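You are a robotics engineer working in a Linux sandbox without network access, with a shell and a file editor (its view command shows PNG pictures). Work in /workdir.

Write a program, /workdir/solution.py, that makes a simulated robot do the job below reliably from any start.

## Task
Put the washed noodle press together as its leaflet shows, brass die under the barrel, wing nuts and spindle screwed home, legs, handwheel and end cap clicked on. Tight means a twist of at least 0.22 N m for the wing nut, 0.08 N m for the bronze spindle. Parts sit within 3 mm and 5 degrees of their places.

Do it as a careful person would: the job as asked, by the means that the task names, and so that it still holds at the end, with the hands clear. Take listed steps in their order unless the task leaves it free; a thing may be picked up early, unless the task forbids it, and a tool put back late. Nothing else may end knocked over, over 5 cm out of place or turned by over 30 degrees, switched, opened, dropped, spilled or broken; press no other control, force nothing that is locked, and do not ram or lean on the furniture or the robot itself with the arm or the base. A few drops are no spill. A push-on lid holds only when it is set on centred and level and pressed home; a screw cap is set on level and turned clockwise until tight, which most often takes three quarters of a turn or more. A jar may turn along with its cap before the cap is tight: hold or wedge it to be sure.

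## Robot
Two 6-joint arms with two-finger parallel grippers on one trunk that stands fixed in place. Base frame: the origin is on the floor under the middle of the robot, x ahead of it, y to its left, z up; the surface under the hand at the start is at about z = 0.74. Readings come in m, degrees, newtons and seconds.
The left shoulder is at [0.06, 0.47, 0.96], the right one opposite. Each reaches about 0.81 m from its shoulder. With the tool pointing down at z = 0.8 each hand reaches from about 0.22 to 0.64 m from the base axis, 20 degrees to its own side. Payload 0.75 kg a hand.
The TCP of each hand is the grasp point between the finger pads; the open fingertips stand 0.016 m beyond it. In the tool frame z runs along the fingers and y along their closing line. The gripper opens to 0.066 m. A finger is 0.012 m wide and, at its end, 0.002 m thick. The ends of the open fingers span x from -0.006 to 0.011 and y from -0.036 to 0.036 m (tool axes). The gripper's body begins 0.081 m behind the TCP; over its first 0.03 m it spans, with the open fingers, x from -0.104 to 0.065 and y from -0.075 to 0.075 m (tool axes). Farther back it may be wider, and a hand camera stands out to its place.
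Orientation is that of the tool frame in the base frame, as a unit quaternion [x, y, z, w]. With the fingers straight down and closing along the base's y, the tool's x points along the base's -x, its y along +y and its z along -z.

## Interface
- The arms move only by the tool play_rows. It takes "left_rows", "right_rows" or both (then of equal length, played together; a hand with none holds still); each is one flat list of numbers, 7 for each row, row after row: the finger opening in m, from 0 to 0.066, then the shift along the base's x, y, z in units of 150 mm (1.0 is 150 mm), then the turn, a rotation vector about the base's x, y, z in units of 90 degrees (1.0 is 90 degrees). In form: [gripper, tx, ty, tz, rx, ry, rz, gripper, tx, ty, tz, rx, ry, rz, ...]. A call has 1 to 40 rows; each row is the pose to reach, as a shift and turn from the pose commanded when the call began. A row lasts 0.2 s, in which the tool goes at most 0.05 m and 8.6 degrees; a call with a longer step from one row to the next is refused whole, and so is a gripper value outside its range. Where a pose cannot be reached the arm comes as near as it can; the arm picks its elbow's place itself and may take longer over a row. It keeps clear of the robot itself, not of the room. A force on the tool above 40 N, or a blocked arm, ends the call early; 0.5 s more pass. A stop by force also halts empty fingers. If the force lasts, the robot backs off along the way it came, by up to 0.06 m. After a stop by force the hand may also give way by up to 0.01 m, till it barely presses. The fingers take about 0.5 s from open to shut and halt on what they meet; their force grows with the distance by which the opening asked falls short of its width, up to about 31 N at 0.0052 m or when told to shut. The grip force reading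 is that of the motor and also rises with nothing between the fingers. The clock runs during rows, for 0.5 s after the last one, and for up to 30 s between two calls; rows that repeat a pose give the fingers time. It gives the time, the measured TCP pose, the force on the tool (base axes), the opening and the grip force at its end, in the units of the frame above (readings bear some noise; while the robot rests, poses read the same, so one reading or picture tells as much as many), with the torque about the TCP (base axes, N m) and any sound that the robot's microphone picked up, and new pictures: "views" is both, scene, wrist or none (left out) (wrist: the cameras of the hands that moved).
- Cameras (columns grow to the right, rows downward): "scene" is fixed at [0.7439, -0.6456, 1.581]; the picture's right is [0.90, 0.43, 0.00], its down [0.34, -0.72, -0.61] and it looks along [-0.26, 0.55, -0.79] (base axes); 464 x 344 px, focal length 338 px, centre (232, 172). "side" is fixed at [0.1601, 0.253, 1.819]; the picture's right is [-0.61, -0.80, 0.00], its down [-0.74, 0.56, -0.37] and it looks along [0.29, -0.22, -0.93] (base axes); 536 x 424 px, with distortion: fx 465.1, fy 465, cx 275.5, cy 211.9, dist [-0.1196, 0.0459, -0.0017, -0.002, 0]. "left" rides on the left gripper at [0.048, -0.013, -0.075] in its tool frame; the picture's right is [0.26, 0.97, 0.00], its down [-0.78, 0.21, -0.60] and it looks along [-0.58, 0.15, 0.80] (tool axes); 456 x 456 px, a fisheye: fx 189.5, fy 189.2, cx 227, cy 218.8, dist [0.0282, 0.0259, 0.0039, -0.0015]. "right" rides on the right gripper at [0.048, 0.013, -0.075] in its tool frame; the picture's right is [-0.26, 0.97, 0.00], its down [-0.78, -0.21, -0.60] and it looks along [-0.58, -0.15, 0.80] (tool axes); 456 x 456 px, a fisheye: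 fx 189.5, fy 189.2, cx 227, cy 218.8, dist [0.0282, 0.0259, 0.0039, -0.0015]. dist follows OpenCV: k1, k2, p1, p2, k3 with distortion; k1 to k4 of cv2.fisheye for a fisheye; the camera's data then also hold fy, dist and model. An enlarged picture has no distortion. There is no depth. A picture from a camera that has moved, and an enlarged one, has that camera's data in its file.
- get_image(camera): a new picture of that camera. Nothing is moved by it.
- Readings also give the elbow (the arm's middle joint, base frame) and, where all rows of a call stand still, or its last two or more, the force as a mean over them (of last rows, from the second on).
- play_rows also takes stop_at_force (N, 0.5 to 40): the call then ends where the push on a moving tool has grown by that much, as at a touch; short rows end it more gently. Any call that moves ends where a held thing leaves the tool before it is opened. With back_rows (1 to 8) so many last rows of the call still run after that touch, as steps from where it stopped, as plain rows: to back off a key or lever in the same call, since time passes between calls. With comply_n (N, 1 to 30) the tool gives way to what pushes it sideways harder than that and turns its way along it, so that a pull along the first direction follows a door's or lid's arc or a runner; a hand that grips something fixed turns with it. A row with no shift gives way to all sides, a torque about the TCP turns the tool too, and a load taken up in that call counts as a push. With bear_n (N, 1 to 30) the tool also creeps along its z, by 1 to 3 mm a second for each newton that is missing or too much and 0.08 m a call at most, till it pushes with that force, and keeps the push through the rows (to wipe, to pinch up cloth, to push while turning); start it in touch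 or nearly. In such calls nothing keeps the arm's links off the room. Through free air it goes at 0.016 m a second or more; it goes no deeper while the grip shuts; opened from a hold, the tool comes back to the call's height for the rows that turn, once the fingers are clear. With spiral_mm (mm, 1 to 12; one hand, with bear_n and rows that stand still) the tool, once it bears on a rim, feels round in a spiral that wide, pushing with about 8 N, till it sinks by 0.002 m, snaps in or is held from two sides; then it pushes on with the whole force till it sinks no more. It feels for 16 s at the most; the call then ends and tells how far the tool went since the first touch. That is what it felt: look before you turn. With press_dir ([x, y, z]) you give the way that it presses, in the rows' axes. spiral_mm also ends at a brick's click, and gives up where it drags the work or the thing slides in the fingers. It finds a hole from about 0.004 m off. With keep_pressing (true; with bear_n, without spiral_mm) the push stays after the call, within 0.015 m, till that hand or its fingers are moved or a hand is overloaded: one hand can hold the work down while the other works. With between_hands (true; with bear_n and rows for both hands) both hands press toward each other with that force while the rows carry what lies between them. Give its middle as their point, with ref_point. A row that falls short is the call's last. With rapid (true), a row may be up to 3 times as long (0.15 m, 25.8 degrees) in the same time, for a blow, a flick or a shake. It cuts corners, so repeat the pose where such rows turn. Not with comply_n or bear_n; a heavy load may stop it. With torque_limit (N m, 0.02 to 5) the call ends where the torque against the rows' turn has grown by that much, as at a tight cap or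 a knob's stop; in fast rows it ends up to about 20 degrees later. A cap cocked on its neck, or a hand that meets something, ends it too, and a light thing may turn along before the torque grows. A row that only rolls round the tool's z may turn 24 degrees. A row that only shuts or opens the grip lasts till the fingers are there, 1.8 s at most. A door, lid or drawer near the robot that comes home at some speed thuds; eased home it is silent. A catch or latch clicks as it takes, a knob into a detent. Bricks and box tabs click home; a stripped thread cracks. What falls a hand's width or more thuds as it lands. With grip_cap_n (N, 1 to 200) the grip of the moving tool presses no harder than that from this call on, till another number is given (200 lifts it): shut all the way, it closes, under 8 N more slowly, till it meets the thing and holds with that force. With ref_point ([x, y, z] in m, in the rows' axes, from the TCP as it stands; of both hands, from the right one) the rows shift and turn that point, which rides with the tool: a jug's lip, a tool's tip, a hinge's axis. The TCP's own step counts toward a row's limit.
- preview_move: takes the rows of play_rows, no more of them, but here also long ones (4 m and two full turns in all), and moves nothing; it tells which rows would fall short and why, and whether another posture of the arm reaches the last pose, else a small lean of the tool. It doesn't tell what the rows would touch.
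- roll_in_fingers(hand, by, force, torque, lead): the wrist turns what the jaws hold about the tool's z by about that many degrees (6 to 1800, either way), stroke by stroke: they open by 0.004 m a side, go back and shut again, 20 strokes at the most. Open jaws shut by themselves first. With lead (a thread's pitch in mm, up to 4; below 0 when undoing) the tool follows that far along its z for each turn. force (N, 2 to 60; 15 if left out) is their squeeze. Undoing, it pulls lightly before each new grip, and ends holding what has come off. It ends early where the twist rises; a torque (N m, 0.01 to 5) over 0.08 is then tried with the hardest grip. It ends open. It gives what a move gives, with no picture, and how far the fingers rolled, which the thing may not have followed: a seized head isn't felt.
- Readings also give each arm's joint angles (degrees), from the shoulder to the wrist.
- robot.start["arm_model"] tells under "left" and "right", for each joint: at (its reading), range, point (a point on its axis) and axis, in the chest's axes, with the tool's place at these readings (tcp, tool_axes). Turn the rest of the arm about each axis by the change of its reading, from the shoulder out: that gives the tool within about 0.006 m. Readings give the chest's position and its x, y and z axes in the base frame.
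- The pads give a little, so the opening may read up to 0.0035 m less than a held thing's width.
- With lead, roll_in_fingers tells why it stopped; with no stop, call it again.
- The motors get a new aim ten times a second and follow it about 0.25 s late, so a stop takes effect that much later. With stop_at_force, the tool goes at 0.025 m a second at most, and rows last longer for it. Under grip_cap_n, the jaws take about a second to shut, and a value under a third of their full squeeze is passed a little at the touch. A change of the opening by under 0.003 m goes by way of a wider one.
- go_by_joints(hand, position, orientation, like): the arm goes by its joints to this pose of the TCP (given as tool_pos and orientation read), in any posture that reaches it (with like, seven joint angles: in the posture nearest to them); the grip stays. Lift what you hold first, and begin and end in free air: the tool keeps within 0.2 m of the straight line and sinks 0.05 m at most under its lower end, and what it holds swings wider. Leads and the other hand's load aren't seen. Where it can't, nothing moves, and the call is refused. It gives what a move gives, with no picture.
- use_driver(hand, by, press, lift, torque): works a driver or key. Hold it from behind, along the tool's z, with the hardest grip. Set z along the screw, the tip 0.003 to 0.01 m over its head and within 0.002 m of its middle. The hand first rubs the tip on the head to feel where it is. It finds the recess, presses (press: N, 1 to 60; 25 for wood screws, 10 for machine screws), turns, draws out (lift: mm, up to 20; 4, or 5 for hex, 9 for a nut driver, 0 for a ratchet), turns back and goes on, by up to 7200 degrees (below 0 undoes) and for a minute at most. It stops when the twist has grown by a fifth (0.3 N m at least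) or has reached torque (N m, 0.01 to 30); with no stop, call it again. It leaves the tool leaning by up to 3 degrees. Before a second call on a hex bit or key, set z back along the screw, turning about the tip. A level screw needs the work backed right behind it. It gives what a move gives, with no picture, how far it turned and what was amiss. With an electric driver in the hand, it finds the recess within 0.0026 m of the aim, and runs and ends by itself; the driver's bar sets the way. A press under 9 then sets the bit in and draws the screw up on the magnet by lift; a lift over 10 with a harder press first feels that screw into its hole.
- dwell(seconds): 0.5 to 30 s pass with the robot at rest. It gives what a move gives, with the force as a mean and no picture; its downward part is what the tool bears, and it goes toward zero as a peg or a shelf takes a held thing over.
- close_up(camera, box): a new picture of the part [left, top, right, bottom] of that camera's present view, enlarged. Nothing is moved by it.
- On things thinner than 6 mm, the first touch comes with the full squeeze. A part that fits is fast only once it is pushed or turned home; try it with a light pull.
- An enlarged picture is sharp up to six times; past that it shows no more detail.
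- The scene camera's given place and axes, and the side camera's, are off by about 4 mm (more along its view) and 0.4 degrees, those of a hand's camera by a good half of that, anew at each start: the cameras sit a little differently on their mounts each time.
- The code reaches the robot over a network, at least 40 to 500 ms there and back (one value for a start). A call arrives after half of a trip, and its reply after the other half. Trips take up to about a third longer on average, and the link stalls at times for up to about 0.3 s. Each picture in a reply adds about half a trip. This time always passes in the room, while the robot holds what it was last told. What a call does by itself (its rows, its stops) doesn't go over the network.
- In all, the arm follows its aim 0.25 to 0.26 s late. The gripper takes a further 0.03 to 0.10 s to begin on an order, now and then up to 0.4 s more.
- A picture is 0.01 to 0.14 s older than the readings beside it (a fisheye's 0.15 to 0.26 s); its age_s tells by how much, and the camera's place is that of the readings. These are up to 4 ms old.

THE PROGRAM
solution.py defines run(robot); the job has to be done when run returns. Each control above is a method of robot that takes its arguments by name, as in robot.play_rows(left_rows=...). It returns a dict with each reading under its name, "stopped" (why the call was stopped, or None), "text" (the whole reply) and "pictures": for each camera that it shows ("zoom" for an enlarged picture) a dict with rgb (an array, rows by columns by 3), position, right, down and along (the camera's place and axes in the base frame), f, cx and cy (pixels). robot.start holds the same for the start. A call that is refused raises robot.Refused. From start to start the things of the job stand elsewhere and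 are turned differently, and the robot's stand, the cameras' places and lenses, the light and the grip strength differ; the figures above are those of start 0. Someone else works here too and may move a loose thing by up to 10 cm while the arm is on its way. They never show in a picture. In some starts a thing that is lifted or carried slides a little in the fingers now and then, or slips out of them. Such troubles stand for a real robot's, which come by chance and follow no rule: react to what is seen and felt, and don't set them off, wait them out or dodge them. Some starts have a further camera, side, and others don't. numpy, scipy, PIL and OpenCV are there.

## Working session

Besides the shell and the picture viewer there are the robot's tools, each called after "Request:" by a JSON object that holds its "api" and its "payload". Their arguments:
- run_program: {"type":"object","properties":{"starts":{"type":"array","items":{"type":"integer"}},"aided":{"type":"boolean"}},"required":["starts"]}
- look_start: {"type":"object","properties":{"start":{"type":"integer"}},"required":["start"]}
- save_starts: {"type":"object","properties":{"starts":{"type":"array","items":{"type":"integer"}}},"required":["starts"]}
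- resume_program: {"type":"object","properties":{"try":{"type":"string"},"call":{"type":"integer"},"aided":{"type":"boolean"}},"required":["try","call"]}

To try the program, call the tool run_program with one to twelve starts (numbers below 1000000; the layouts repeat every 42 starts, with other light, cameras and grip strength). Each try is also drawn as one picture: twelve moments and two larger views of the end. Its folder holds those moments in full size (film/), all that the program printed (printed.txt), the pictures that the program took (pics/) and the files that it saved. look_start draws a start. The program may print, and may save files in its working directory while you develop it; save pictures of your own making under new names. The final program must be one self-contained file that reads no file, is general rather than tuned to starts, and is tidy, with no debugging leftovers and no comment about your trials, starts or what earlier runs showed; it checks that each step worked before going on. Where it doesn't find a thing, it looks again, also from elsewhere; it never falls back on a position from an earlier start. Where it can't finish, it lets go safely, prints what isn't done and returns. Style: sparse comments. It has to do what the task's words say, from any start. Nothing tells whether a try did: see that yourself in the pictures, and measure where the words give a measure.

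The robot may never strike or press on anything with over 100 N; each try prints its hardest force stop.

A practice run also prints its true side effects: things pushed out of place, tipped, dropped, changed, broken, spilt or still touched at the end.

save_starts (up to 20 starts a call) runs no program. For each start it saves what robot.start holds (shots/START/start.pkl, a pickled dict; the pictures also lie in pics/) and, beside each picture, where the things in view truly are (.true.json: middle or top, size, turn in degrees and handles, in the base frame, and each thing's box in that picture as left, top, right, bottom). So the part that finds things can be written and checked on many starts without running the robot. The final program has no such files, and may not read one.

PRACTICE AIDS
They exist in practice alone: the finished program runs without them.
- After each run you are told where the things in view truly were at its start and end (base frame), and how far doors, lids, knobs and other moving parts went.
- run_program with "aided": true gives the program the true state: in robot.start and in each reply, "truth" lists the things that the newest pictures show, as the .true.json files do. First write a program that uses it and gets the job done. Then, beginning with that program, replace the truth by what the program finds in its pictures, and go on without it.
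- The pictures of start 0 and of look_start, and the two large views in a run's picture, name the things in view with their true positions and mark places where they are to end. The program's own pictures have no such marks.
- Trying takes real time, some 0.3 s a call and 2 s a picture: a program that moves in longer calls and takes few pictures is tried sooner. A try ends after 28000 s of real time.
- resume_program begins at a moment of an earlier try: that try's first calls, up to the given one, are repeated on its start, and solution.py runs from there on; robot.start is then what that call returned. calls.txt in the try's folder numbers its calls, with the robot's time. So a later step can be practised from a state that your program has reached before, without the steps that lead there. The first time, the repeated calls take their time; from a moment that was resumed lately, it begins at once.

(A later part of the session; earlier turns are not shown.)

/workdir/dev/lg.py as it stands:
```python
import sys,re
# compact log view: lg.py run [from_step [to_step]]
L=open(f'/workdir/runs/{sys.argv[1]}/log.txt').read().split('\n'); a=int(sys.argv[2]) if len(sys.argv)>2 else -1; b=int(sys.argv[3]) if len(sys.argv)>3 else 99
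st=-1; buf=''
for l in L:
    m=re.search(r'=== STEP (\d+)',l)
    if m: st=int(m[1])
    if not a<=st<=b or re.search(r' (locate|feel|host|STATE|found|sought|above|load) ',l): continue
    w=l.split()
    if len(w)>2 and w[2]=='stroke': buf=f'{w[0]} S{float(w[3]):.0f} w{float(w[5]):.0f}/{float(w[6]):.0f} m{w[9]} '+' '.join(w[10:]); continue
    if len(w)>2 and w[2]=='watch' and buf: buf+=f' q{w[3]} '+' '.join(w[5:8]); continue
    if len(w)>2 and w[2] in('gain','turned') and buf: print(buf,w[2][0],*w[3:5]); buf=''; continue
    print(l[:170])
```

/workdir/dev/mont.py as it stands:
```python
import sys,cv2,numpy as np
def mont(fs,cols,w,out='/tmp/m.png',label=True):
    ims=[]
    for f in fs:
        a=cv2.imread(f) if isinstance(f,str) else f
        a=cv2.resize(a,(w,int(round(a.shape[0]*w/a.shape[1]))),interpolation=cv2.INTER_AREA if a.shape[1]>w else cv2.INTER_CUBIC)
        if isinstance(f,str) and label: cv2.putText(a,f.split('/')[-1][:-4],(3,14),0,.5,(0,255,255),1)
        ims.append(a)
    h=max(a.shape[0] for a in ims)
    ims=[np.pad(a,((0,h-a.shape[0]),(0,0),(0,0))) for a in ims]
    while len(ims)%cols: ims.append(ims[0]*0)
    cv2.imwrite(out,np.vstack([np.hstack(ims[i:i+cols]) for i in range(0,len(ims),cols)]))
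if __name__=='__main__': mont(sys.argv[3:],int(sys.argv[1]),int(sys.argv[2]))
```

Request:
{"api": "run_program", "payload": {"starts": [0,1,3,5,12,15,17,19,20,21,22,23]}}

```text
start 0: the program ran to its end; ended at 2530 s after 1266 calls; force stops 3, the hardest at 40 N; side effects: none; picture: runs/036_start0/film.png
truly, at the start (base frame, m): green press base middle [0.539, -0.014, 0.756], turned 6.0 degrees; white catch dish middle [0.345, 0.292, 0.754], turned -90.0 degrees; press table middle [0.584, 0.266, 0.807], turned -90.0 degrees; brass die middle [0.332, 0.028, 0.749], turned -100.0 degrees; black die middle [0.368, -0.051, 0.749], turned -59.0 degrees; white die middle [0.319, -0.162, 0.749], turned 93.0 degrees; orange seal middle [0.306, 0.111, 0.752], turned -83.0 degrees; steel barrel middle [0.352, 0.195, 0.775], turned -85.0 degrees; cream piston middle [0.468, -0.157, 0.778], turned -93.0 degrees; blue barrel lid middle [0.498, -0.235, 0.748], turned -84.0 degrees; green yoke middle [0.617, -0.209, 0.747], turned -82.0 degrees; steel leg middle [0.385, 0.364, 0.775], turned 67.0 degrees; steel leg middle [0.492, 0.226, 0.775], turned -46.0 degrees; steel leg middle [0.466, 0.164, 0.775], turned -92.0 degrees; steel leg middle [0.389, 0.05, 0.775], turned 47.0 degrees; wing nut middle [0.332, -0.231, 0.749], turned -157.0 degrees
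truly, at the end (base frame, m): green press base middle [0.539, -0.014, 0.756], turned 5.0 degrees; white catch dish middle [0.537, 0.016, 0.77], turned 4.0 degrees; press table middle [0.537, 0.016, 0.883], turned -175.0 degrees; brass die middle [0.537, 0.015, 0.833], turned -85.0 degrees; black die middle [0.505, -0.072, 0.765], turned -94.0 degrees; white die middle [0.585, -0.065, 0.765], turned -2.0 degrees; orange seal middle [0.537, 0.016, 0.826], turned 123.0 degrees; steel barrel middle [0.537, 0.016, 0.864], turned 42.0 degrees; cream piston middle [0.537, 0.014, 0.88], turned -138.0 degrees; blue barrel lid middle [0.537, 0.014, 0.901], turned -179.0 degrees; green yoke middle [0.538, 0.015, 0.931], turned -175.0 degrees; steel leg middle [0.454, 0.045, 0.792], turned 102.0 degrees; steel leg middle [0.613, 0.059, 0.792], turned 27.0 degrees; steel leg middle [0.46, -0.027, 0.792], turned -47.0 degrees; steel leg middle [0.62, -0.012, 0.792], turned -18.0 degrees; wing nut middle [0.595, 0.021, 0.947], turned -17.0 degrees
barrel: it did not go in
ok calls 1266 t 2530 real 2588 cpu 188

start 1: the program ran to its end; ended at 2041 s after 1153 calls; force stops 0; side effects: none; picture: runs/036_start1/film.png
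truly, at the start (base frame, m): green press base middle [0.526, 0.01, 0.756], turned 8.0 degrees; white catch dish middle [0.323, 0.328, 0.754], turned -86.0 degrees; press table middle [0.573, 0.251, 0.807], turned -83.0 degrees; brass die middle [0.37, 0.033, 0.749], turned -96.0 degrees; black die middle [0.305, -0.043, 0.749], turned 42.0 degrees; white die middle [0.369, -0.126, 0.749], turned -85.0 degrees; orange seal middle [0.295, 0.092, 0.752], turned -86.0 degrees; steel barrel middle [0.338, 0.197, 0.775], turned -114.0 degrees; cream piston middle [0.381, -0.252, 0.778], turned 23.0 degrees; blue barrel lid middle [0.471, -0.261, 0.748], turned -76.0 degrees; green yoke middle [0.563, -0.152, 0.747], turned -16.0 degrees; steel leg middle [0.46, 0.316, 0.775], turned -129.0 degrees; steel leg middle [0.414, 0.302, 0.775], turned -99.0 degrees; steel leg middle [0.459, 0.265, 0.775], turned -98.0 degrees; steel leg middle [0.467, 0.181, 0.775], turned 110.0 degrees; wing nut middle [0.333, -0.37, 0.749], turned 151.0 degrees
truly, at the end (base frame, m): green press base middle [0.526, 0.01, 0.756], turned 8.0 degrees; white catch dish middle [0.522, 0.039, 0.77], turned 0.0 degrees; press table middle [0.521, 0.04, 0.883], turned -172.0 degrees; black die middle [0.495, -0.049, 0.765], turned -19.0 degrees; white die middle [0.575, -0.038, 0.765], turned 13.0 degrees; orange seal middle [0.522, 0.039, 0.826], turned 18.0 degrees; steel barrel middle [0.522, 0.039, 0.864], turned -176.0 degrees; cream piston middle [0.523, 0.039, 0.88], turned -179.0 degrees; blue barrel lid middle [0.522, 0.039, 0.901], turned 3.0 degrees; green yoke middle [0.522, 0.039, 0.931], turned 8.0 degrees; steel leg middle [0.448, -0.007, 0.792], turned 149.0 degrees; steel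 leg middle [0.438, 0.064, 0.792], turned -121.0 degrees; steel leg middle [0.596, 0.087, 0.792], turned 132.0 degrees; steel leg middle [0.606, 0.016, 0.792], turned 18.0 degrees; wing nut middle [0.464, 0.031, 0.947], turned -11.0 degrees; wing nut middle [0.579, 0.048, 0.947], turned -17.0 degrees
ok calls 1153 t 2041 real 2126 cpu 194

start 3: the program ran to its end; ended at 2490 s after 1424 calls; force stops 0; side effects: none; picture: runs/036_start3/film.png
truly, at the start (base frame, m): green press base middle [0.509, 0.003, 0.756], turned -88.0 degrees; white catch dish middle [0.332, 0.297, 0.754], turned -105.0 degrees; press table middle [0.565, 0.257, 0.807], turned 97.0 degrees; brass die middle [0.32, 0.035, 0.749], turned -111.0 degrees; black die middle [0.305, -0.087, 0.749], turned -107.0 degrees; white die middle [0.297, -0.171, 0.749], turned -166.0 degrees; orange seal middle [0.325, 0.112, 0.752], turned -90.0 degrees; steel barrel middle [0.362, 0.197, 0.775], turned -81.0 degrees; cream piston middle [0.508, -0.163, 0.778], turned -112.0 degrees; blue barrel lid middle [0.494, -0.255, 0.748], turned 178.0 degrees; green yoke middle [0.602, -0.224, 0.747], turned -87.0 degrees; steel leg middle [0.422, 0.351, 0.775], turned -157.0 degrees; steel leg middle [0.438, 0.251, 0.775], turned 62.0 degrees; steel leg middle [0.476, 0.208, 0.775], turned 92.0 degrees; steel leg middle [0.451, 0.153, 0.775], turned -103.0 degrees; wing nut middle [0.375, -0.241, 0.749], turned 146.0 degrees
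truly, at the end (base frame, m): green press base middle [0.509, 0.003, 0.756], turned -88.0 degrees; white catch dish middle [0.54, 0.003, 0.771], turned 67.0 degrees; press table middle [0.539, 0.004, 0.883], turned 91.0 degrees; brass die middle [0.539, 0.003, 0.833], turned 21.0 degrees; black die middle [0.305, -0.087, 0.749], turned -107.0 degrees; white die middle [0.297, -0.171, 0.749], turned -166.0 degrees; orange seal middle [0.538, 0.004, 0.826], turned 170.0 degrees; steel barrel middle [0.539, 0.004, 0.864], turned 150.0 degrees; cream piston middle [0.54, 0.003, 0.88], turned 168.0 degrees; blue barrel lid middle [0.54, 0.004, 0.901], turned 139.0 degrees; green yoke middle [0.539, 0.004, 0.931], turned -89.0 degrees; steel leg middle [0.5, 0.083, 0.792], turned 114.0 degrees; steel leg middle [0.505, -0.077, 0.792], turned 134.0 degrees; steel leg middle [0.577, -0.075, 0.792], turned 83.0 degrees; steel leg middle [0.572, 0.085, 0.792], turned -142.0 degrees; wing nut middle [0.54, -0.054, 0.947], turned 17.0 degrees
spindle: it is not to be seen on its thread
spindle: it is not to be seen on its thread
spindle: it is not to be seen on its thread
spindle: it is not to be seen on its thread
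spindle: it is not to be seen on its thread
spindle: it is not to be seen on its thread
spindle: it is not to be seen on its thread
spindle: it is not to be seen on its thread
spindle: it is not to be seen on its thread
spindle: it is not to be seen on its thread
spindle: it is not to be seen on its thread
spindle: it is not to be seen on its thread
spindle: it is not to be seen on its thread
spindle: it is not to be seen on its thread
spindle: it is not to be seen on its thread
spindle: it is not to be seen on its thread
FAIL Setback('the spindle could not be put in place') calls 1424 t 2490 real 2481 cpu 254

start 5: the program ran to its end; ended at 2616 s after 1362 calls; force stops 1, the hardest at 40 N; side effects: none; picture: runs/036_start5/film.png
truly, at the start (base frame, m): green press base middle [0.531, 0.041, 0.756], turned -14.0 degrees; white catch dish middle [0.353, 0.364, 0.754], turned -7.0 degrees; press table middle [0.56, 0.266, 0.807], turned -100.0 degrees; brass die middle [0.345, 0.046, 0.749], turned -117.0 degrees; black die middle [0.308, -0.178, 0.749], turned 7.0 degrees; white die middle [0.328, -0.331, 0.749], turned -75.0 degrees; orange seal middle [0.302, 0.136, 0.752], turned -76.0 degrees; steel barrel middle [0.406, 0.252, 0.775], turned -77.0 degrees; cream piston middle [0.398, -0.153, 0.778], turned 105.0 degrees; blue barrel lid middle [0.345, -0.05, 0.748], turned 156.0 degrees; green yoke middle [0.619, -0.174, 0.747], turned -60.0 degrees; steel leg middle [0.541, 0.405, 0.775], turned 143.0 degrees; steel leg middle [0.456, 0.316, 0.775], turned -92.0 degrees; steel leg middle [0.321, 0.276, 0.775], turned 5.0 degrees; steel leg middle [0.411, 0.181, 0.775], turned 136.0 degrees; wing nut middle [0.684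, -0.309, 0.749], turned 105.0 degrees
truly, at the end (base frame, m): green press base middle [0.531, 0.041, 0.756], turned -14.0 degrees; white catch dish middle [0.539, 0.069, 0.77], turned 69.0 degrees; press table middle [0.538, 0.07, 0.883], turned -14.0 degrees; brass die middle [0.539, 0.07, 0.833], turned 119.0 degrees; black die middle [0.48, -0.003, 0.765], turned 144.0 degrees; white die middle [0.556, -0.021, 0.765], turned 54.0 degrees; orange seal middle [0.539, 0.069, 0.826], turned -25.0 degrees; steel barrel middle [0.538, 0.069, 0.864], turned 8.0 degrees; cream piston middle [0.538, 0.068, 0.88], turned 89.0 degrees; blue barrel lid middle [0.538, 0.069, 0.901], turned -138.0 degrees; green yoke middle [0.539, 0.069, 0.931], turned -14.0 degrees; steel leg middle [0.624, 0.086, 0.792], turned -158.0 degrees; steel leg middle [0.607, 0.016, 0.792], turned -27.0 degrees; steel leg middle [0.469, 0.124, 0.792], turned 21.0 degrees; steel leg middle [0.452, 0.054, 0.792], turned 163.0 degrees; wing nut middle [0.482, 0.084, 0.947], turned 129.0 degrees
brass die: the left arm was stopped (stopped in row 1 (left hand): the force on the tool passed its limit at 40 N (the readings are from after the stop); the commanded pose is now the measured one)
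brass die: the fingers missed it
ok calls 1362 t 2616 real 2858 cpu 436

start 12: the program ran to its end; ended at 2226 s after 1284 calls; force stops 0; side effects: none; picture: runs/036_start12/film.png
truly, at the start (base frame, m): green press base middle [0.499, -0.002, 0.756], turned -96.0 degrees; white catch dish middle [0.374, 0.307, 0.754], turned -66.0 degrees; press table middle [0.596, 0.256, 0.807], turned -87.0 degrees; brass die middle [0.312, 0.018, 0.749], turned -77.0 degrees; black die middle [0.349, -0.062, 0.749], turned -94.0 degrees; white die middle [0.313, -0.132, 0.749], turned -28.0 degrees; orange seal middle [0.297, 0.1, 0.752], turned -95.0 degrees; steel barrel middle [0.354, 0.204, 0.775], turned -90.0 degrees; cream piston middle [0.679, -0.299, 0.778], turned -62.0 degrees; blue barrel lid middle [0.516, -0.245, 0.748], turned -96.0 degrees; green yoke middle [0.598, -0.218, 0.747], turned -90.0 degrees; steel leg middle [0.509, 0.241, 0.775], turned 58.0 degrees; steel leg middle [0.492, 0.184, 0.775], turned -123.0 degrees; steel leg middle [0.295, 0.221, 0.775], turned 17.0 degrees; steel leg middle [0.385, 0.146, 0.775], turned -79.0 degrees; wing nut middle [0.491, -0.168, 0.749], turned -167.0 degrees
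truly, at the end (base frame, m): green press base middle [0.498, -0.002, 0.756], turned -96.0 degrees; white catch dish middle [0.529, -0.005, 0.77], turned 138.0 degrees; press table middle [0.528, -0.005, 0.883], turned -96.0 degrees; brass die middle [0.528, -0.005, 0.833], turned 26.0 degrees; black die middle [0.448, 0.043, 0.765], turned -30.0 degrees; white die middle [0.44, -0.037, 0.765], turned 6.0 degrees; orange seal middle [0.529, -0.005, 0.826], turned 92.0 degrees; steel barrel middle [0.528, -0.005, 0.864], turned -167.0 degrees; cream piston middle [0.528, -0.005, 0.88], turned -20.0 degrees; blue barrel lid middle [0.528, -0.005, 0.901], turned 29.0 degrees; green yoke middle [0.528, -0.005, 0.931], turned -96.0 degrees; steel leg middle [0.5, 0.079, 0.792], turned 42.0 degrees; steel leg middle [0.572, 0.071, 0.792], turned 171.0 degrees; steel leg middle [0.484, -0.081, 0.792], turned -29.0 degrees; steel leg middle [0.556, -0.088, 0.792], turned -154.0 degrees; wing nut middle [0.522, -0.062, 0.947], turned -160.0 degrees
brass die: the left arm was stopped (stopped in row 12 (left hand): the held thing left the tool; the commanded pose is now the measured one)
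piston: it is not where it was
ok calls 1284 t 2226 real 2339 cpu 204

start 15: the program ran to its end; ended at 2363 s after 1243 calls; force stops 0; side effects: none; picture: runs/036_start15/film.png
truly, at the start (base frame, m): green press base middle [0.469, 0.113, 0.756], turned -94.0 degrees; white catch dish middle [0.347, 0.425, 0.754], turned -103.0 degrees; press table middle [0.57, 0.36, 0.807], turned -91.0 degrees; brass die middle [0.292, 0.081, 0.749], turned -92.0 degrees; black die middle [0.327, -0.153, 0.749], turned -159.0 degrees; white die middle [0.303, -0.058, 0.749], turned 63.0 degrees; orange seal middle [0.32, 0.159, 0.752], turned -90.0 degrees; steel barrel middle [0.343, 0.296, 0.775], turned -106.0 degrees; cream piston middle [0.442, -0.154, 0.778], turned -88.0 degrees; blue barrel lid middle [0.502, -0.069, 0.748], turned 13.0 degrees; green yoke middle [0.611, -0.132, 0.747], turned -87.0 degrees; steel leg middle [0.443, 0.438, 0.775], turned -57.0 degrees; steel leg middle [0.48, 0.313, 0.775], turned -88.0 degrees; steel leg middle [0.457, 0.374, 0.775], turned 135.0 degrees; steel leg middle [0.438, 0.323, 0.775], turned 37.0 degrees; wing nut middle [0.312, -0.286, 0.749], turned -117.0 degrees
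truly, at the end (base frame, m): green press base middle [0.469, 0.113, 0.756], turned -94.0 degrees; white catch dish middle [0.5, 0.11, 0.77], turned 153.0 degrees; press table middle [0.499, 0.11, 0.883], turned -94.0 degrees; brass die middle [0.499, 0.111, 0.833], turned -96.0 degrees; black die middle [0.418, 0.156, 0.765], turned -64.0 degrees; white die middle [0.412, 0.076, 0.765], turned -171.0 degrees; orange seal middle [0.498, 0.111, 0.826], turned -84.0 degrees; steel barrel middle [0.499, 0.111, 0.864], turned -81.0 degrees; cream piston middle [0.499, 0.111, 0.88], turned -32.0 degrees; blue barrel lid middle [0.499, 0.111, 0.901], turned -2.0 degrees; green yoke middle [0.499, 0.111, 0.931], turned -95.0 degrees; steel leg middle [0.469, 0.193, 0.792], turned -82.0 degrees; steel leg middle [0.458, 0.033, 0.792], turned -102.0 degrees; steel leg middle [0.53, 0.028, 0.792], turned -169.0 degrees; steel leg middle [0.541, 0.188, 0.792], turned 23.0 degrees; wing nut middle [0.503, 0.168, 0.947], turned 126.0 degrees
ok calls 1243 t 2363 real 2597 cpu 376

start 17: the program ran to its end; ended at 2257 s after 1220 calls; force stops 0; side effects: none; picture: runs/036_start17/film.png
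truly, at the start (base frame, m): green press base middle [0.495, -0.008, 0.756], turned -90.0 degrees; white catch dish middle [0.344, 0.304, 0.754], turned -74.0 degrees; press table middle [0.574, 0.267, 0.807], turned -90.0 degrees; brass die middle [0.289, 0.012, 0.749], turned -88.0 degrees; black die middle [0.357, 0.008, 0.749], turned 6.0 degrees; white die middle [0.635, -0.081, 0.749], turned 89.0 degrees; orange seal middle [0.338, 0.089, 0.752], turned -84.0 degrees; steel barrel middle [0.31, 0.203, 0.775], turned -94.0 degrees; cream piston middle [0.518, -0.197, 0.778], turned -118.0 degrees; blue barrel lid middle [0.384, -0.258, 0.748], turned -113.0 degrees; green yoke middle [0.652, -0.318, 0.747], turned -61.0 degrees; steel leg middle [0.483, 0.34, 0.775], turned -66.0 degrees; steel leg middle [0.443, 0.29, 0.775], turned -74.0 degrees; steel leg middle [0.44, 0.246, 0.775], turned -64.0 degrees; steel leg middle [0.484, 0.151, 0.775], turned 153.0 degrees; wing nut middle [0.357, -0.166, 0.749], turned -64.0 degrees
truly, at the end (base frame, m): green press base middle [0.495, -0.008, 0.756], turned -90.0 degrees; white catch dish middle [0.526, -0.009, 0.771], turned 133.0 degrees; press table middle [0.525, -0.008, 0.883], turned -90.0 degrees; brass die middle [0.525, -0.008, 0.833], turned 131.0 degrees; black die middle [0.441, 0.033, 0.765], turned 7.0 degrees; white die middle [0.44, -0.049, 0.765], turned -72.0 degrees; orange seal middle [0.525, -0.008, 0.826], turned 176.0 degrees; steel barrel middle [0.525, -0.008, 0.864], turned -5.0 degrees; cream piston middle [0.526, -0.008, 0.88], turned -58.0 degrees; blue barrel lid middle [0.525, -0.008, 0.901], turned 47.0 degrees; green yoke middle [0.525, -0.008, 0.931], turned 90.0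 degrees; steel leg middle [0.561, -0.088, 0.792], turned -106.0 degrees; steel leg middle [0.489, -0.088, 0.792], turned 17.0 degrees; steel leg middle [0.489, 0.072, 0.792], turned -13.0 degrees; steel leg middle [0.561, 0.072, 0.792], turned -165.0 degrees; wing nut middle [0.525, -0.066, 0.947], turned 20.0 degrees
end cap: it is not where it was
ok calls 1220 t 2257 real 2276 cpu 190

start 19: the program ran to its end; ended at 2242 s after 1231 calls; force stops 0; side effects: none; picture: runs/036_start19/film.png
truly, at the start (base frame, m): green press base middle [0.514, 0.095, 0.756], turned 19.0 degrees; white catch dish middle [0.325, 0.413, 0.754], turned -78.0 degrees; press table middle [0.574, 0.351, 0.807], turned -90.0 degrees; brass die middle [0.304, 0.14, 0.749], turned -81.0 degrees; black die middle [0.537, -0.067, 0.749], turned 4.0 degrees; white die middle [0.314, -0.08, 0.749], turned 174.0 degrees; orange seal middle [0.312, 0.217, 0.752], turned -74.0 degrees; steel barrel middle [0.343, 0.302, 0.775], turned -96.0 degrees; cream piston middle [0.413, -0.152, 0.778], turned -159.0 degrees; blue barrel lid middle [0.526, -0.137, 0.748], turned -87.0 degrees; green yoke middle [0.626, -0.157, 0.747], turned -93.0 degrees; steel leg middle [0.468, 0.439, 0.775], turned -139.0 degrees; steel leg middle [0.481, 0.343, 0.775], turned -81.0 degrees; steel leg middle [0.419, 0.345, 0.775], turned -98.0 degrees; steel leg middle [0.414, 0.256, 0.775], turned -121.0 degrees; wing nut middle [0.347, 0.004, 0.749], turned 49.0 degrees
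truly, at the end (base frame, m): green press base middle [0.514, 0.095, 0.756], turned 19.0 degrees; white catch dish middle [0.505, 0.122, 0.77], turned -30.0 degrees; press table middle [0.504, 0.123, 0.883], turned -162.0 degrees; brass die middle [0.505, 0.123, 0.833], turned -143.0 degrees; black die middle [0.495, 0.03, 0.765], turned 3.0 degrees; white die middle [0.571, 0.055, 0.765], turned 93.0 degrees; orange seal middle [0.504, 0.123, 0.826], turned -133.0 degrees; steel barrel middle [0.505, 0.123, 0.864], turned -5.0 degrees; cream piston middle [0.505, 0.124, 0.88], turned 172.0 degrees; blue barrel lid middle [0.505, 0.124, 0.901], turned 32.0 degrees; green yoke middle [0.505, 0.123, 0.931], turned -162.0 degrees; steel leg middle [0.568, 0.183, 0.792], turned -100.0 degrees; steel leg middle [0.592, 0.115, 0.792], turned 7.0 degrees; steel leg middle [0.417, 0.131, 0.792], turned -119.0 degrees; wing nut middle [0.559, 0.141, 0.947], turned 131.0 degrees; wing nut middle [0.449, 0.105, 0.947], turned -174.0 degrees
ok calls 1231 t 2242 real 2314 cpu 245

start 20: the program ran to its end; ended at 2227 s after 1244 calls; force stops 0; side effects: none; picture: runs/036_start20/film.png
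truly, at the start (base frame, m): green press base middle [0.533, -0.023, 0.756], turned 7.0 degrees; white catch dish middle [0.316, 0.302, 0.754], turned -93.0 degrees; press table middle [0.566, 0.21, 0.807], turned 71.0 degrees; brass die middle [0.288, 0.029, 0.749], turned -87.0 degrees; black die middle [0.36, -0.031, 0.749], turned -120.0 degrees; white die middle [0.315, -0.314, 0.749], turned -134.0 degrees; orange seal middle [0.351, 0.11, 0.752], turned -94.0 degrees; steel barrel middle [0.365, 0.199, 0.775], turned -11.0 degrees; cream piston middle [0.331, -0.123, 0.778], turned -150.0 degrees; blue barrel lid middle [0.433, -0.178, 0.748], turned -178.0 degrees; green yoke middle [0.613, -0.216, 0.747], turned -90.0 degrees; steel leg middle [0.432, 0.361, 0.775], turned -136.0 degrees; steel leg middle [0.447, 0.297, 0.775], turned -113.0 degrees; steel leg middle [0.45, 0.252, 0.775], turned -57.0 degrees; steel leg middle [0.423, 0.119, 0.775], turned -141.0 degrees; wing nut middle [0.341, -0.407, 0.749], turned -79.0 degrees
truly, at the end (base frame, m): green press base middle [0.533, -0.023, 0.756], turned 7.0 degrees; white catch dish middle [0.53, 0.006, 0.77], turned 13.0 degrees; press table middle [0.529, 0.007, 0.883], turned 7.0 degrees; brass die middle [0.529, 0.007, 0.833], turned -40.0 degrees; black die middle [0.5, -0.082, 0.765], turned -22.0 degrees; white die middle [0.58, -0.071, 0.765], turned 13.0 degrees; orange seal middle [0.529, 0.007, 0.826], turned 141.0 degrees; steel barrel middle [0.529, 0.007, 0.864], turned 115.0 degrees; cream piston middle [0.529, 0.006, 0.88], turned -114.0 degrees; blue barrel lid middle [0.53, 0.006, 0.901], turned -123.0 degrees; green yoke middle [0.529, 0.006, 0.931], turned -173.0 degrees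; steel leg middle [0.454, -0.039, 0.792], turned 72.0 degrees; steel leg middle [0.445, 0.032, 0.792], turned -85.0 degrees; steel leg middle [0.604, 0.053, 0.792], turned -161.0 degrees; steel leg middle [0.613, -0.018, 0.792], turned -173.0 degrees; wing nut middle [0.587, 0.015, 0.947], turned -14.0 degrees
ok calls 1244 t 2227 real 2436 cpu 240

start 21: the program ran to its end; ended at 2103 s after 1159 calls; force stops 0; side effects: none; picture: runs/036_start21/film.png
truly, at the start (base frame, m): green press base middle [0.495, 0.042, 0.756], turned -90.0 degrees; white catch dish middle [0.327, 0.357, 0.754], turned 74.0 degrees; press table middle [0.572, 0.315, 0.807], turned -110.0 degrees; brass die middle [0.3, 0.042, 0.749], turned -29.0 degrees; black die middle [0.368, -0.009, 0.749], turned 1.0 degrees; white die middle [0.352, -0.074, 0.749], turned 5.0 degrees; orange seal middle [0.331, 0.142, 0.752], turned -91.0 degrees; steel barrel middle [0.318, 0.249, 0.775], turned 75.0 degrees; cream piston middle [0.492, -0.118, 0.778], turned -90.0 degrees; blue barrel lid middle [0.514, -0.205, 0.748], turned -97.0 degrees; green yoke middle [0.619, -0.09, 0.747], turned -94.0 degrees; steel leg middle [0.447, 0.411, 0.775], turned 24.0 degrees; steel leg middle [0.46, 0.342, 0.775], turned -125.0 degrees; steel leg middle [0.403, 0.215, 0.775], turned 178.0 degrees; steel leg middle [0.446, 0.215, 0.775], turned -130.0 degrees; wing nut middle [0.322, -0.252, 0.749], turned -41.0 degrees
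truly, at the end (base frame, m): green press base middle [0.495, 0.042, 0.756], turned -90.0 degrees; white catch dish middle [0.526, 0.041, 0.77], turned -47.0 degrees; press table middle [0.525, 0.042, 0.883], turned 89.0 degrees; brass die middle [0.525, 0.042, 0.833], turned 112.0 degrees; black die middle [0.441, 0.081, 0.765], turned 52.0 degrees; white die middle [0.44, 0.002, 0.765], turned 25.0 degrees; orange seal middle [0.525, 0.042, 0.826], turned -143.0 degrees; steel barrel middle [0.525, 0.043, 0.864], turned -58.0 degrees; cream piston middle [0.525, 0.043, 0.88], turned 180.0 degrees; blue barrel lid middle [0.526, 0.043, 0.901], turned -126.0 degrees; green yoke middle [0.525, 0.042, 0.931], turned -90.0 degrees; steel leg middle [0.489, -0.038, 0.792], turned -116.0 degrees; steel leg middle [0.561, -0.038, 0.792], turned 151.0 degrees; steel leg middle [0.489, 0.122, 0.792], turned 168.0 degrees; steel leg middle [0.561, 0.122, 0.792], turned -159.0 degrees; wing nut middle [0.526, 0.1, 0.947], turned 1.0 degrees
end cap: it is not where it was
end cap: it is not where it was
ok calls 1159 t 2103 real 2242 cpu 225

start 22: the program ran to its end; ended at 3250 s after 1550 calls; force stops 0; side effects: none; picture: runs/036_start22/film.png
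truly, at the start (base frame, m): green press base middle [0.534, 0.096, 0.756], turned -100.0 degrees; white catch dish middle [0.324, 0.39, 0.754], turned -79.0 degrees; press table middle [0.562, 0.372, 0.807], turned -83.0 degrees; brass die middle [0.322, 0.122, 0.749], turned -114.0 degrees; black die middle [0.327, 0.022, 0.749], turned -78.0 degrees; white die middle [0.317, -0.064, 0.749], turned 169.0 degrees; orange seal middle [0.326, 0.202, 0.752], turned -96.0 degrees; steel barrel middle [0.332, 0.288, 0.775], turned -89.0 degrees; cream piston middle [0.409, -0.096, 0.778], turned -164.0 degrees; blue barrel lid middle [0.5, -0.08, 0.748], turned -76.0 degrees; green yoke middle [0.611, -0.133, 0.747], turned -84.0 degrees; steel leg middle [0.455, 0.436, 0.775], turned -77.0 degrees; steel leg middle [0.459, 0.278, 0.775], turned -27.0 degrees; steel leg middle [0.424, 0.335, 0.775], turned 23.0 degrees; steel leg middle [0.393, 0.119, 0.775], turned -74.0 degrees; wing nut middle [0.324, -0.3, 0.749], turned 6.0 degrees
truly, at the end (base frame, m): green press base middle [0.534, 0.096, 0.756], turned -100.0 degrees; white catch dish middle [0.564, 0.091, 0.77], turned 132.0 degrees; press table middle [0.563, 0.091, 0.883], turned -101.0 degrees; brass die middle [0.563, 0.091, 0.833], turned 16.0 degrees; black die middle [0.486, 0.146, 0.765], turned -68.0 degrees; white die middle [0.474, 0.067, 0.765], turned 179.0 degrees; orange seal middle [0.563, 0.092, 0.826], turned 88.0 degrees; steel barrel middle [0.563, 0.092, 0.864], turned 115.0 degrees; cream piston middle [0.562, 0.091, 0.88], turned -110.0 degrees; blue barrel lid middle [0.563, 0.091, 0.901], turned -131.0 degrees; green yoke middle [0.563, 0.092, 0.931], turned -101.0 degrees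; steel leg middle [0.613, 0.164, 0.792], turned 174.0 degrees; steel leg middle [0.585, 0.006, 0.792], turned -138.0 degrees; steel leg middle [0.542, 0.176, 0.792], turned -28.0 degrees; steel leg middle [0.514, 0.019, 0.792], turned -124.0 degrees; wing nut middle [0.574, 0.148, 0.947], turned 130.0 degrees
barrel: it did not go in
ok calls 1550 t 3250 real 3299 cpu 606

start 23: the program ran to its end; ended at 2390 s after 1210 calls; force stops 0; side effects: none; picture: runs/036_start23/film.png
truly, at the start (base frame, m): green press base middle [0.491, -0.046, 0.756], turned 180.0 degrees; white catch dish middle [0.333, 0.292, 0.754], turned -89.0 degrees; press table middle [0.635, 0.305, 0.807], turned 15.0 degrees; brass die middle [0.323, -0.039, 0.749], turned 10.0 degrees; black die middle [0.5, 0.149, 0.749], turned 69.0 degrees; white die middle [0.313, -0.289, 0.749], turned -33.0 degrees; orange seal middle [0.331, 0.093, 0.752], turned -67.0 degrees; steel barrel middle [0.589, 0.149, 0.775], turned -97.0 degrees; cream piston middle [0.46, -0.17, 0.778], turned -90.0 degrees; blue barrel lid middle [0.5, -0.244, 0.748], turned -87.0 degrees; green yoke middle [0.622, -0.252, 0.747], turned 103.0 degrees; steel leg middle [0.492, 0.32, 0.775], turned -97.0 degrees; steel leg middle [0.443, 0.287, 0.775], turned -122.0 degrees; steel leg middle [0.331, 0.207, 0.775], turned -52.0 degrees; steel leg middle [0.429, 0.151, 0.775], turned 108.0 degrees; wing nut middle [0.535, -0.429, 0.749], turned -68.0 degrees
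truly, at the end (base frame, m): green press base middle [0.491, -0.046, 0.756], turned 180.0 degrees; white catch dish middle [0.491, -0.077, 0.77], turned 10.0 degrees; press table middle [0.491, -0.076, 0.883], turned -1.0 degrees; brass die middle [0.49, -0.076, 0.833], turned -71.0 degrees; black die middle [0.532, 0.009, 0.765], turned -11.0 degrees; white die middle [0.452, 0.009, 0.765], turned -74.0 degrees; orange seal middle [0.49, -0.075, 0.826], turned -78.0 degrees; steel barrel middle [0.49, -0.076, 0.864], turned 152.0 degrees; cream piston middle [0.489, -0.075, 0.88], turned -139.0 degrees; blue barrel lid middle [0.489, -0.076, 0.901], turned -37.0 degrees; green yoke middle [0.49, -0.076, 0.931], turned -1.0 degrees; steel leg middle [0.411, -0.039, 0.792], turned -177.0 degrees; steel leg middle [0.411, -0.111, 0.792], turned 98.0 degrees; steel leg middle [0.571, -0.112, 0.792], turned -132.0 degrees; steel leg middle [0.571, -0.04, 0.792], turned 27.0 degrees; wing nut middle [0.549, -0.077, 0.947], turned 10.0 degrees
wing nut: it did not go in
ok calls 1210 t 2390 real 2369 cpu 205
```

```bash
cd /workdir; python3 dev/lg.py 036_start3 14 14 | head -50 | cut -c1-150; ls runs/036_start3/dbg | awk -F_ '$1>1000' | head -30 | tr '\n' ' '; echo; grep -B6 -A3 ">> stop" runs/036_start0/log.txt | cut -c1-130; grep -B12 -A12 ">> stop" runs/036_start5/log.txt | cut -c1-130
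```

```text
935 1845s === STEP 14 spindle
935 1845s PLAN spindle left 4.51 seat tilt 40.00 [0.364 -0.095] [0.536 0.004]
938 1852s sight spindle 0.71 132 [-1.0 0.1 1.5 -0.1 0.6 0.0]
941 1856s sight spindle 0.75 139 [0.1 0.2 0.3 -0.0 0.1 0.0]
942 1858s at grasp [0.2 -0.2 -1.4 -0.1 0.1 -0.0]
943 1860s width 29.00 19.60
950 1872s hover [-2.4 2.8 -19.5 0.7 0.5 -0.1] -2.79
954 1876s hover [-1.7 0.3 -12.6 0.7 0.5 -0.1] -2.81
956 1881s lowered -1.50 [-0.2 -0.6 1.0 -0.4 -0.1 0.1]
957 1882s lowered -1.50 [0.5 0.4 0.8 -0.1 -0.4 0.1]
957 1882s inside 0.84 False
960 1884s seen at [-1.4 2.4 1.5 1.5 1.0 0.1]
961 1886s   >> heard: thud
965 1890s inspect spindle 0.34 131 [0.0 -0.1 0.2 -3.5 3.0 0.0]
971 1898s inspect spindle 0.25 137 [0.2 0.3 0.3 1.1 -0.7 0.0]
992 1913s searched spindle 0.51 [0.625 0.057] 0.00
992 1913s searched spindle 0.40 [0.619 0.053] 0.00
992 1913s searched spindle 0.33 [0.598 0.036] 0.00
992 1913s searched spindle 0.32 [0.588 0.510] 0.00
992 1913s SWING left 55.00 95.70
996 1928s watch 0.21 124 [-0.8 0.3 9.2] -48.41
1018 1947s searched spindle 0.51 [0.625 0.057] 0.00
1018 1947s searched spindle 0.44 [0.619 0.051] 0.00
1018 1947s searched spindle 0.33 [0.597 0.035] 0.00
1018 1947s searched spindle 0.32 [0.588 0.510] 0.00
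1018 1947s TROUBLE Unseen('it is not to be seen on its thread') watch<straddle<screw_home<complete
1019 1956s SWING left 55.00 95.70
1023 1964s watch 0.22 135 [0.4 -0.6 15.1] -48.41
1045 1984s searched spindle 0.52 [0.625 0.057] 0.00
1045 1984s searched spindle 0.35 [0.588 0.528] 0.00
1045 1984s searched spindle 0.33 [0.604 0.027] 0.00
1045 1984s searched spindle 0.32 [0.588 0.510] 0.00
1045 1984s TROUBLE Unseen('it is not to be seen on its thread') watch<straddle<screw_home<complete
1046 1992s SWING left 55.00 95.70
1050 2000s watch 0.27 138 [-1.7 1.2 17.6] -48.41
1072 2019s searched spindle 0.52 [0.625 0.057] 0.00
1072 2019s searched spindle 0.41 [0.619 0.053] 0.00
1072 2019s searched spindle 0.35 [0.604 0.028] 0.00
1072 2019s searched spindle 0.32 [0.588 0.510] 0.00
1072 2019s TROUBLE Unseen('it is not to be seen on its thread') watch<straddle<screw_home<complete
1073 2028s SWING left 55.00 95.70
1077 2036s watch 0.25 118 [-0.9 0.5 12.1] -48.41
1099 2054s searched spindle 0.52 [0.625 0.057] 0.00
1099 2054s searched spindle 0.37 [0.605 0.026] 0.00
1099 2054s searched spindle 0.35 [0.588 0.528] 0.00
1099 2054s searched spindle 0.32 [0.588 0.510] 0.00
1099 2054s TROUBLE Unseen('it is not to be seen on its thread') watch<straddle<screw_home<complete
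1100 2063s SWING left 55.00 95.70
1104 2071s watch 0.23 138 [-1.2 0.3 16.8] -48.41
1126 2090s searched spindle 0.51 [0.625 0.057] 0.00
1002_overlook0.jpg 1023_watch0.jpg 1029_overlook0.jpg 1050_watch0.jpg 1056_overlook0.jpg 1077_watch0.jpg 1083_overlook0.jpg 1104_watch0.jpg 1110_overlook0.jpg 1131_watch0.jpg 1137_overlook0.jpg 1158_watch0.jpg 1164_overlook0.jpg 1185_watch0.jpg 1191_overlook0.jpg 1212_watch0.jpg 1218_overlook0.jpg 1239_watch0.jpg 1245_overlook0.jpg 1266_watch0.jpg 1272_overlook0.jpg 1293_watch0.jpg 1299_overlook0.jpg 1320_watch0.jpg 1326_overlook0.jpg 1347_watch0.jpg 1353_overlook0.jpg 1374_watch0.jpg 1380_overlook0.jpg 1401_watch0.jpg 
728 1398s locate 0.83 146 [-0.0 0.4 -0.0 -0.1 0.0 0.2]
728 1398s watch 0.63 140 [-0.4 0.7 0.0] 87.20
728 1398s gain 49.12 5.94 True
730 1405s stroke 63.20 w 36.70 36.80 twist -0.03 -0.12 [-1.3 -1.5 -3.6]
734 1410s watch 0.59 98 [0.0 0.5 -0.1] 28.90
734 1410s gain 58.30 6.10 True
736 1417s   >> stopped in row 10 (left hand): the force on the tool passed its limit at 40 N (the readings are from after the stop
741 1423s watch 0.49 100 [-0.1 0.3 0.1] -15.78
741 1423s gain 44.68 6.22 True
743 1430s   >> stopped in row 10 (left hand): the force on the tool passed its limit at 40 N (the readings are from after the stop
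748 1437s watch 0.48 98 [1.1 0.1 -0.3] -16.32
748 1437s gain 0.54 6.23 True
750 1443s   >> stopped in row 10 (left hand): the force on the tool passed its limit at 40 N (the readings are from after the stop
755 1450s watch 0.51 91 [0.0 0.2 -0.0] -17.84
755 1450s gain 1.52 6.23 True
756 1454s STATE 13 call 756
306 554s feel 0.77 70 [0.0 -0.0 0.0 -0.0 0.0 0.0]
306 554s locate 0.67 829 [0.2 0.1 -0.0 0.2 -0.0 0.0]
306 554s host 0.66 211 [-0.2 0.1 -0.0]
306 554s hover [-0.9 -0.6 -19.4 0.1 0.1 -0.3] -1.90
307 557s above [-0.3 -0.4 13.2 0.1 0.2 0.1]
308 559s lowered 4.00 [-0.6 -0.4 1.5 -0.1 0.4 0.3]
309 560s lowered -1.50 [-0.3 -0.5 1.6 -0.1 0.3 0.3]
309 560s inside 1.60 False
312 561s feel 0.67 40 [0.5 0.0 -0.2 -0.0 0.3 0.0]
312 561s locate 0.64 697 [-0.3 0.2 -0.3 0.1 -0.1 0.1]
312 561s host 0.75 124 [-0.3 0.2 0.1]
312 561s seen at [-0.3 0.1 1.1 0.3 0.2 0.4]
313 563s   >> stopped in row 1 (left hand): the force on the tool passed its limit at 40 N (the readings are from after the stop);
314 564s TROUBLE Stopped('the left arm was stopped (stopped in row 1 (left hand): the force on the tool pas play<grip<let_go<set_d
316 568s PLAN brass die left 14.37 seat tilt 55.00 [0.536 0.075] [0.536 0.075]
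319 572s sight brass die 0.72 58 [-0.3 -0.9 0.2 -0.7 0.0 -0.0]
322 576s sight brass die 0.64 37 [-0.1 0.4 0.2 -0.3 -0.1 -0.0]
323 577s at grasp [1.0 -0.3 -0.3 0.1 -0.0 0.1]
324 579s width 50.50 32.30
326 582s TROUBLE Setback('the fingers missed it') reach_for<take<advance<complete
332 591s locate 0.64 1500 [-0.6 1.1 -0.3 -0.2 -0.1 0.1]
335 599s locate 0.65 500 [-0.6 0.5 -0.9 -0.1 0.1 0.2]
338 600s locate 0.63 953 [-0.5 0.3 -1.4 -0.1 -0.1 -0.1]
338 600s inspect brass die 0.75 67 [0.2 0.2 -1.2 -0.6 -0.0 -0.0]
338 600s PLAN brass die left 14.54 seat tilt 60.00 [0.535 0.075] [0.536 0.075]
```

```bash
cd /workdir; d=runs/036_start3/dbg; python3 dev/mont.py 3 500 $d/0950_feel0.jpg $d/0954_feel0.jpg $d/0960_feel0.jpg $d/0965_inspect0.jpg $(ls $d/097[2-9]_overlook0.jpg | head -1) $d/0996_watch0.jpg; awk '$1>=950 && $1<=961' runs/036_start3/log.txt | cut -c1-120; awk '$1>=338 && $1<=400' runs/036_start5/log.txt | grep -v -E " (locate|host|feel|above) "| cut -c1-130
```

```text
950 1872s feel 0.76 90 [-1.9 0.5 2.4 -0.1 -1.0 0.1]
950 1872s locate 0.57 958 [-0.1 0.1 -0.6 0.3 0.4 0.3]
950 1872s host 0.67 194 [0.3 0.4 0.0]
950 1872s hover [-2.4 2.8 -19.5 0.7 0.5 -0.1] -2.79
954 1876s feel 0.68 102 [-0.4 -0.0 0.4 -0.0 -0.7 0.0]
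954 1876s locate 0.53 987 [0.1 -0.0 0.2 -0.1 0.1 0.1]
954 1876s host 0.58 223 [0.0 0.4 0.2]
954 1876s hover [-1.7 0.3 -12.6 0.7 0.5 -0.1] -2.81
955 1879s above [0.4 -0.4 6.8 0.1 0.1 0.1]
956 1881s lowered -1.50 [-0.2 -0.6 1.0 -0.4 -0.1 0.1]
957 1882s lowered -1.50 [0.5 0.4 0.8 -0.1 -0.4 0.1]
957 1882s inside 0.84 False
960 1884s feel 0.78 110 [2.5 -0.3 -2.5 0.1 2.1 -0.0]
960 1884s locate 0.53 1000 [0.1 0.1 0.3 0.0 0.0 0.1]
960 1884s host 0.61 182 [-0.0 0.9 0.2]
960 1884s seen at [-1.4 2.4 1.5 1.5 1.0 0.1]
961 1886s   >> heard: thud
338 600s inspect brass die 0.75 67 [0.2 0.2 -1.2 -0.6 -0.0 -0.0]
338 600s PLAN brass die left 14.54 seat tilt 60.00 [0.535 0.075] [0.536 0.075]
341 611s sight brass die 0.68 49 [-0.1 -0.3 -0.1 -0.1 0.0 -0.0]
344 615s sight brass die 0.69 33 [-0.2 -0.5 0.2 0.0 -0.1 -0.0]
345 616s at grasp [0.4 -0.9 1.5 -0.1 0.1 0.3]
346 618s width 42.50 33.50
347 620s load 1.76 -2.00 33.37
353 626s hover [0.5 -0.7 -23.3 0.8 -0.2 0.4] -2.38
357 630s hover [2.4 -1.1 -14.5 0.1 -0.7 0.2] -2.38
361 634s hover [-0.2 0.8 -18.6 -0.1 0.1 0.1] -2.35
363 638s lowered 4.00 [-1.0 -0.4 4.7 -0.4 0.1 -0.1]
364 639s lowered -1.50 [0.0 -0.1 0.4 -0.2 -0.1 0.1]
364 639s inside 0.42 False
367 640s seen at [0.4 -0.3 1.2 1.0 0.1 0.1]
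372 646s inspect brass die 0.67 42 [0.1 -1.5 0.1 -2.0 -0.3 -0.0]
372 646s STATE 8 call 372
372 646s === STEP 8 barrel
372 646s PLAN barrel left 7.36 seat tilt 30.00 [0.403 0.258] [0.536 0.075]
375 654s sight barrel 0.73 105 [-0.6 -2.5 -2.7 1.0 0.1 -0.0]
378 659s sight barrel 0.66 177 [0.5 0.5 1.7 0.4 -0.3 0.0]
379 661s at grasp [0.3 0.2 0.2 -0.0 -0.1 -0.2]
380 662s width 58.10 32.70
381 664s load 3.16 -4.95 29.52
388 679s hover [-1.5 -1.4 -20.5 -0.6 -1.1 0.0] -2.36
392 682s hover [-0.5 0.4 -24.1 -0.0 -0.0 0.2] -2.44
396 689s lowered -1.00 [1.4 -2.2 5.4 -0.8 -0.7 0.1]
397 691s seek 1.20 [0.4 0.2 -0.5 -0.3 0.2 -0.2] [15.4, -15.4, -3.3]
398 693s seek 1.59 [-1.8 1.0 -4.3 0.3 0.2 -0.1] [1.9, -0.2, 3.2]
399 694s lowered -1.50 [1.0 -1.1 -0.5 -0.4 -0.4 -0.1]
399 694s inside -0.50 False
```

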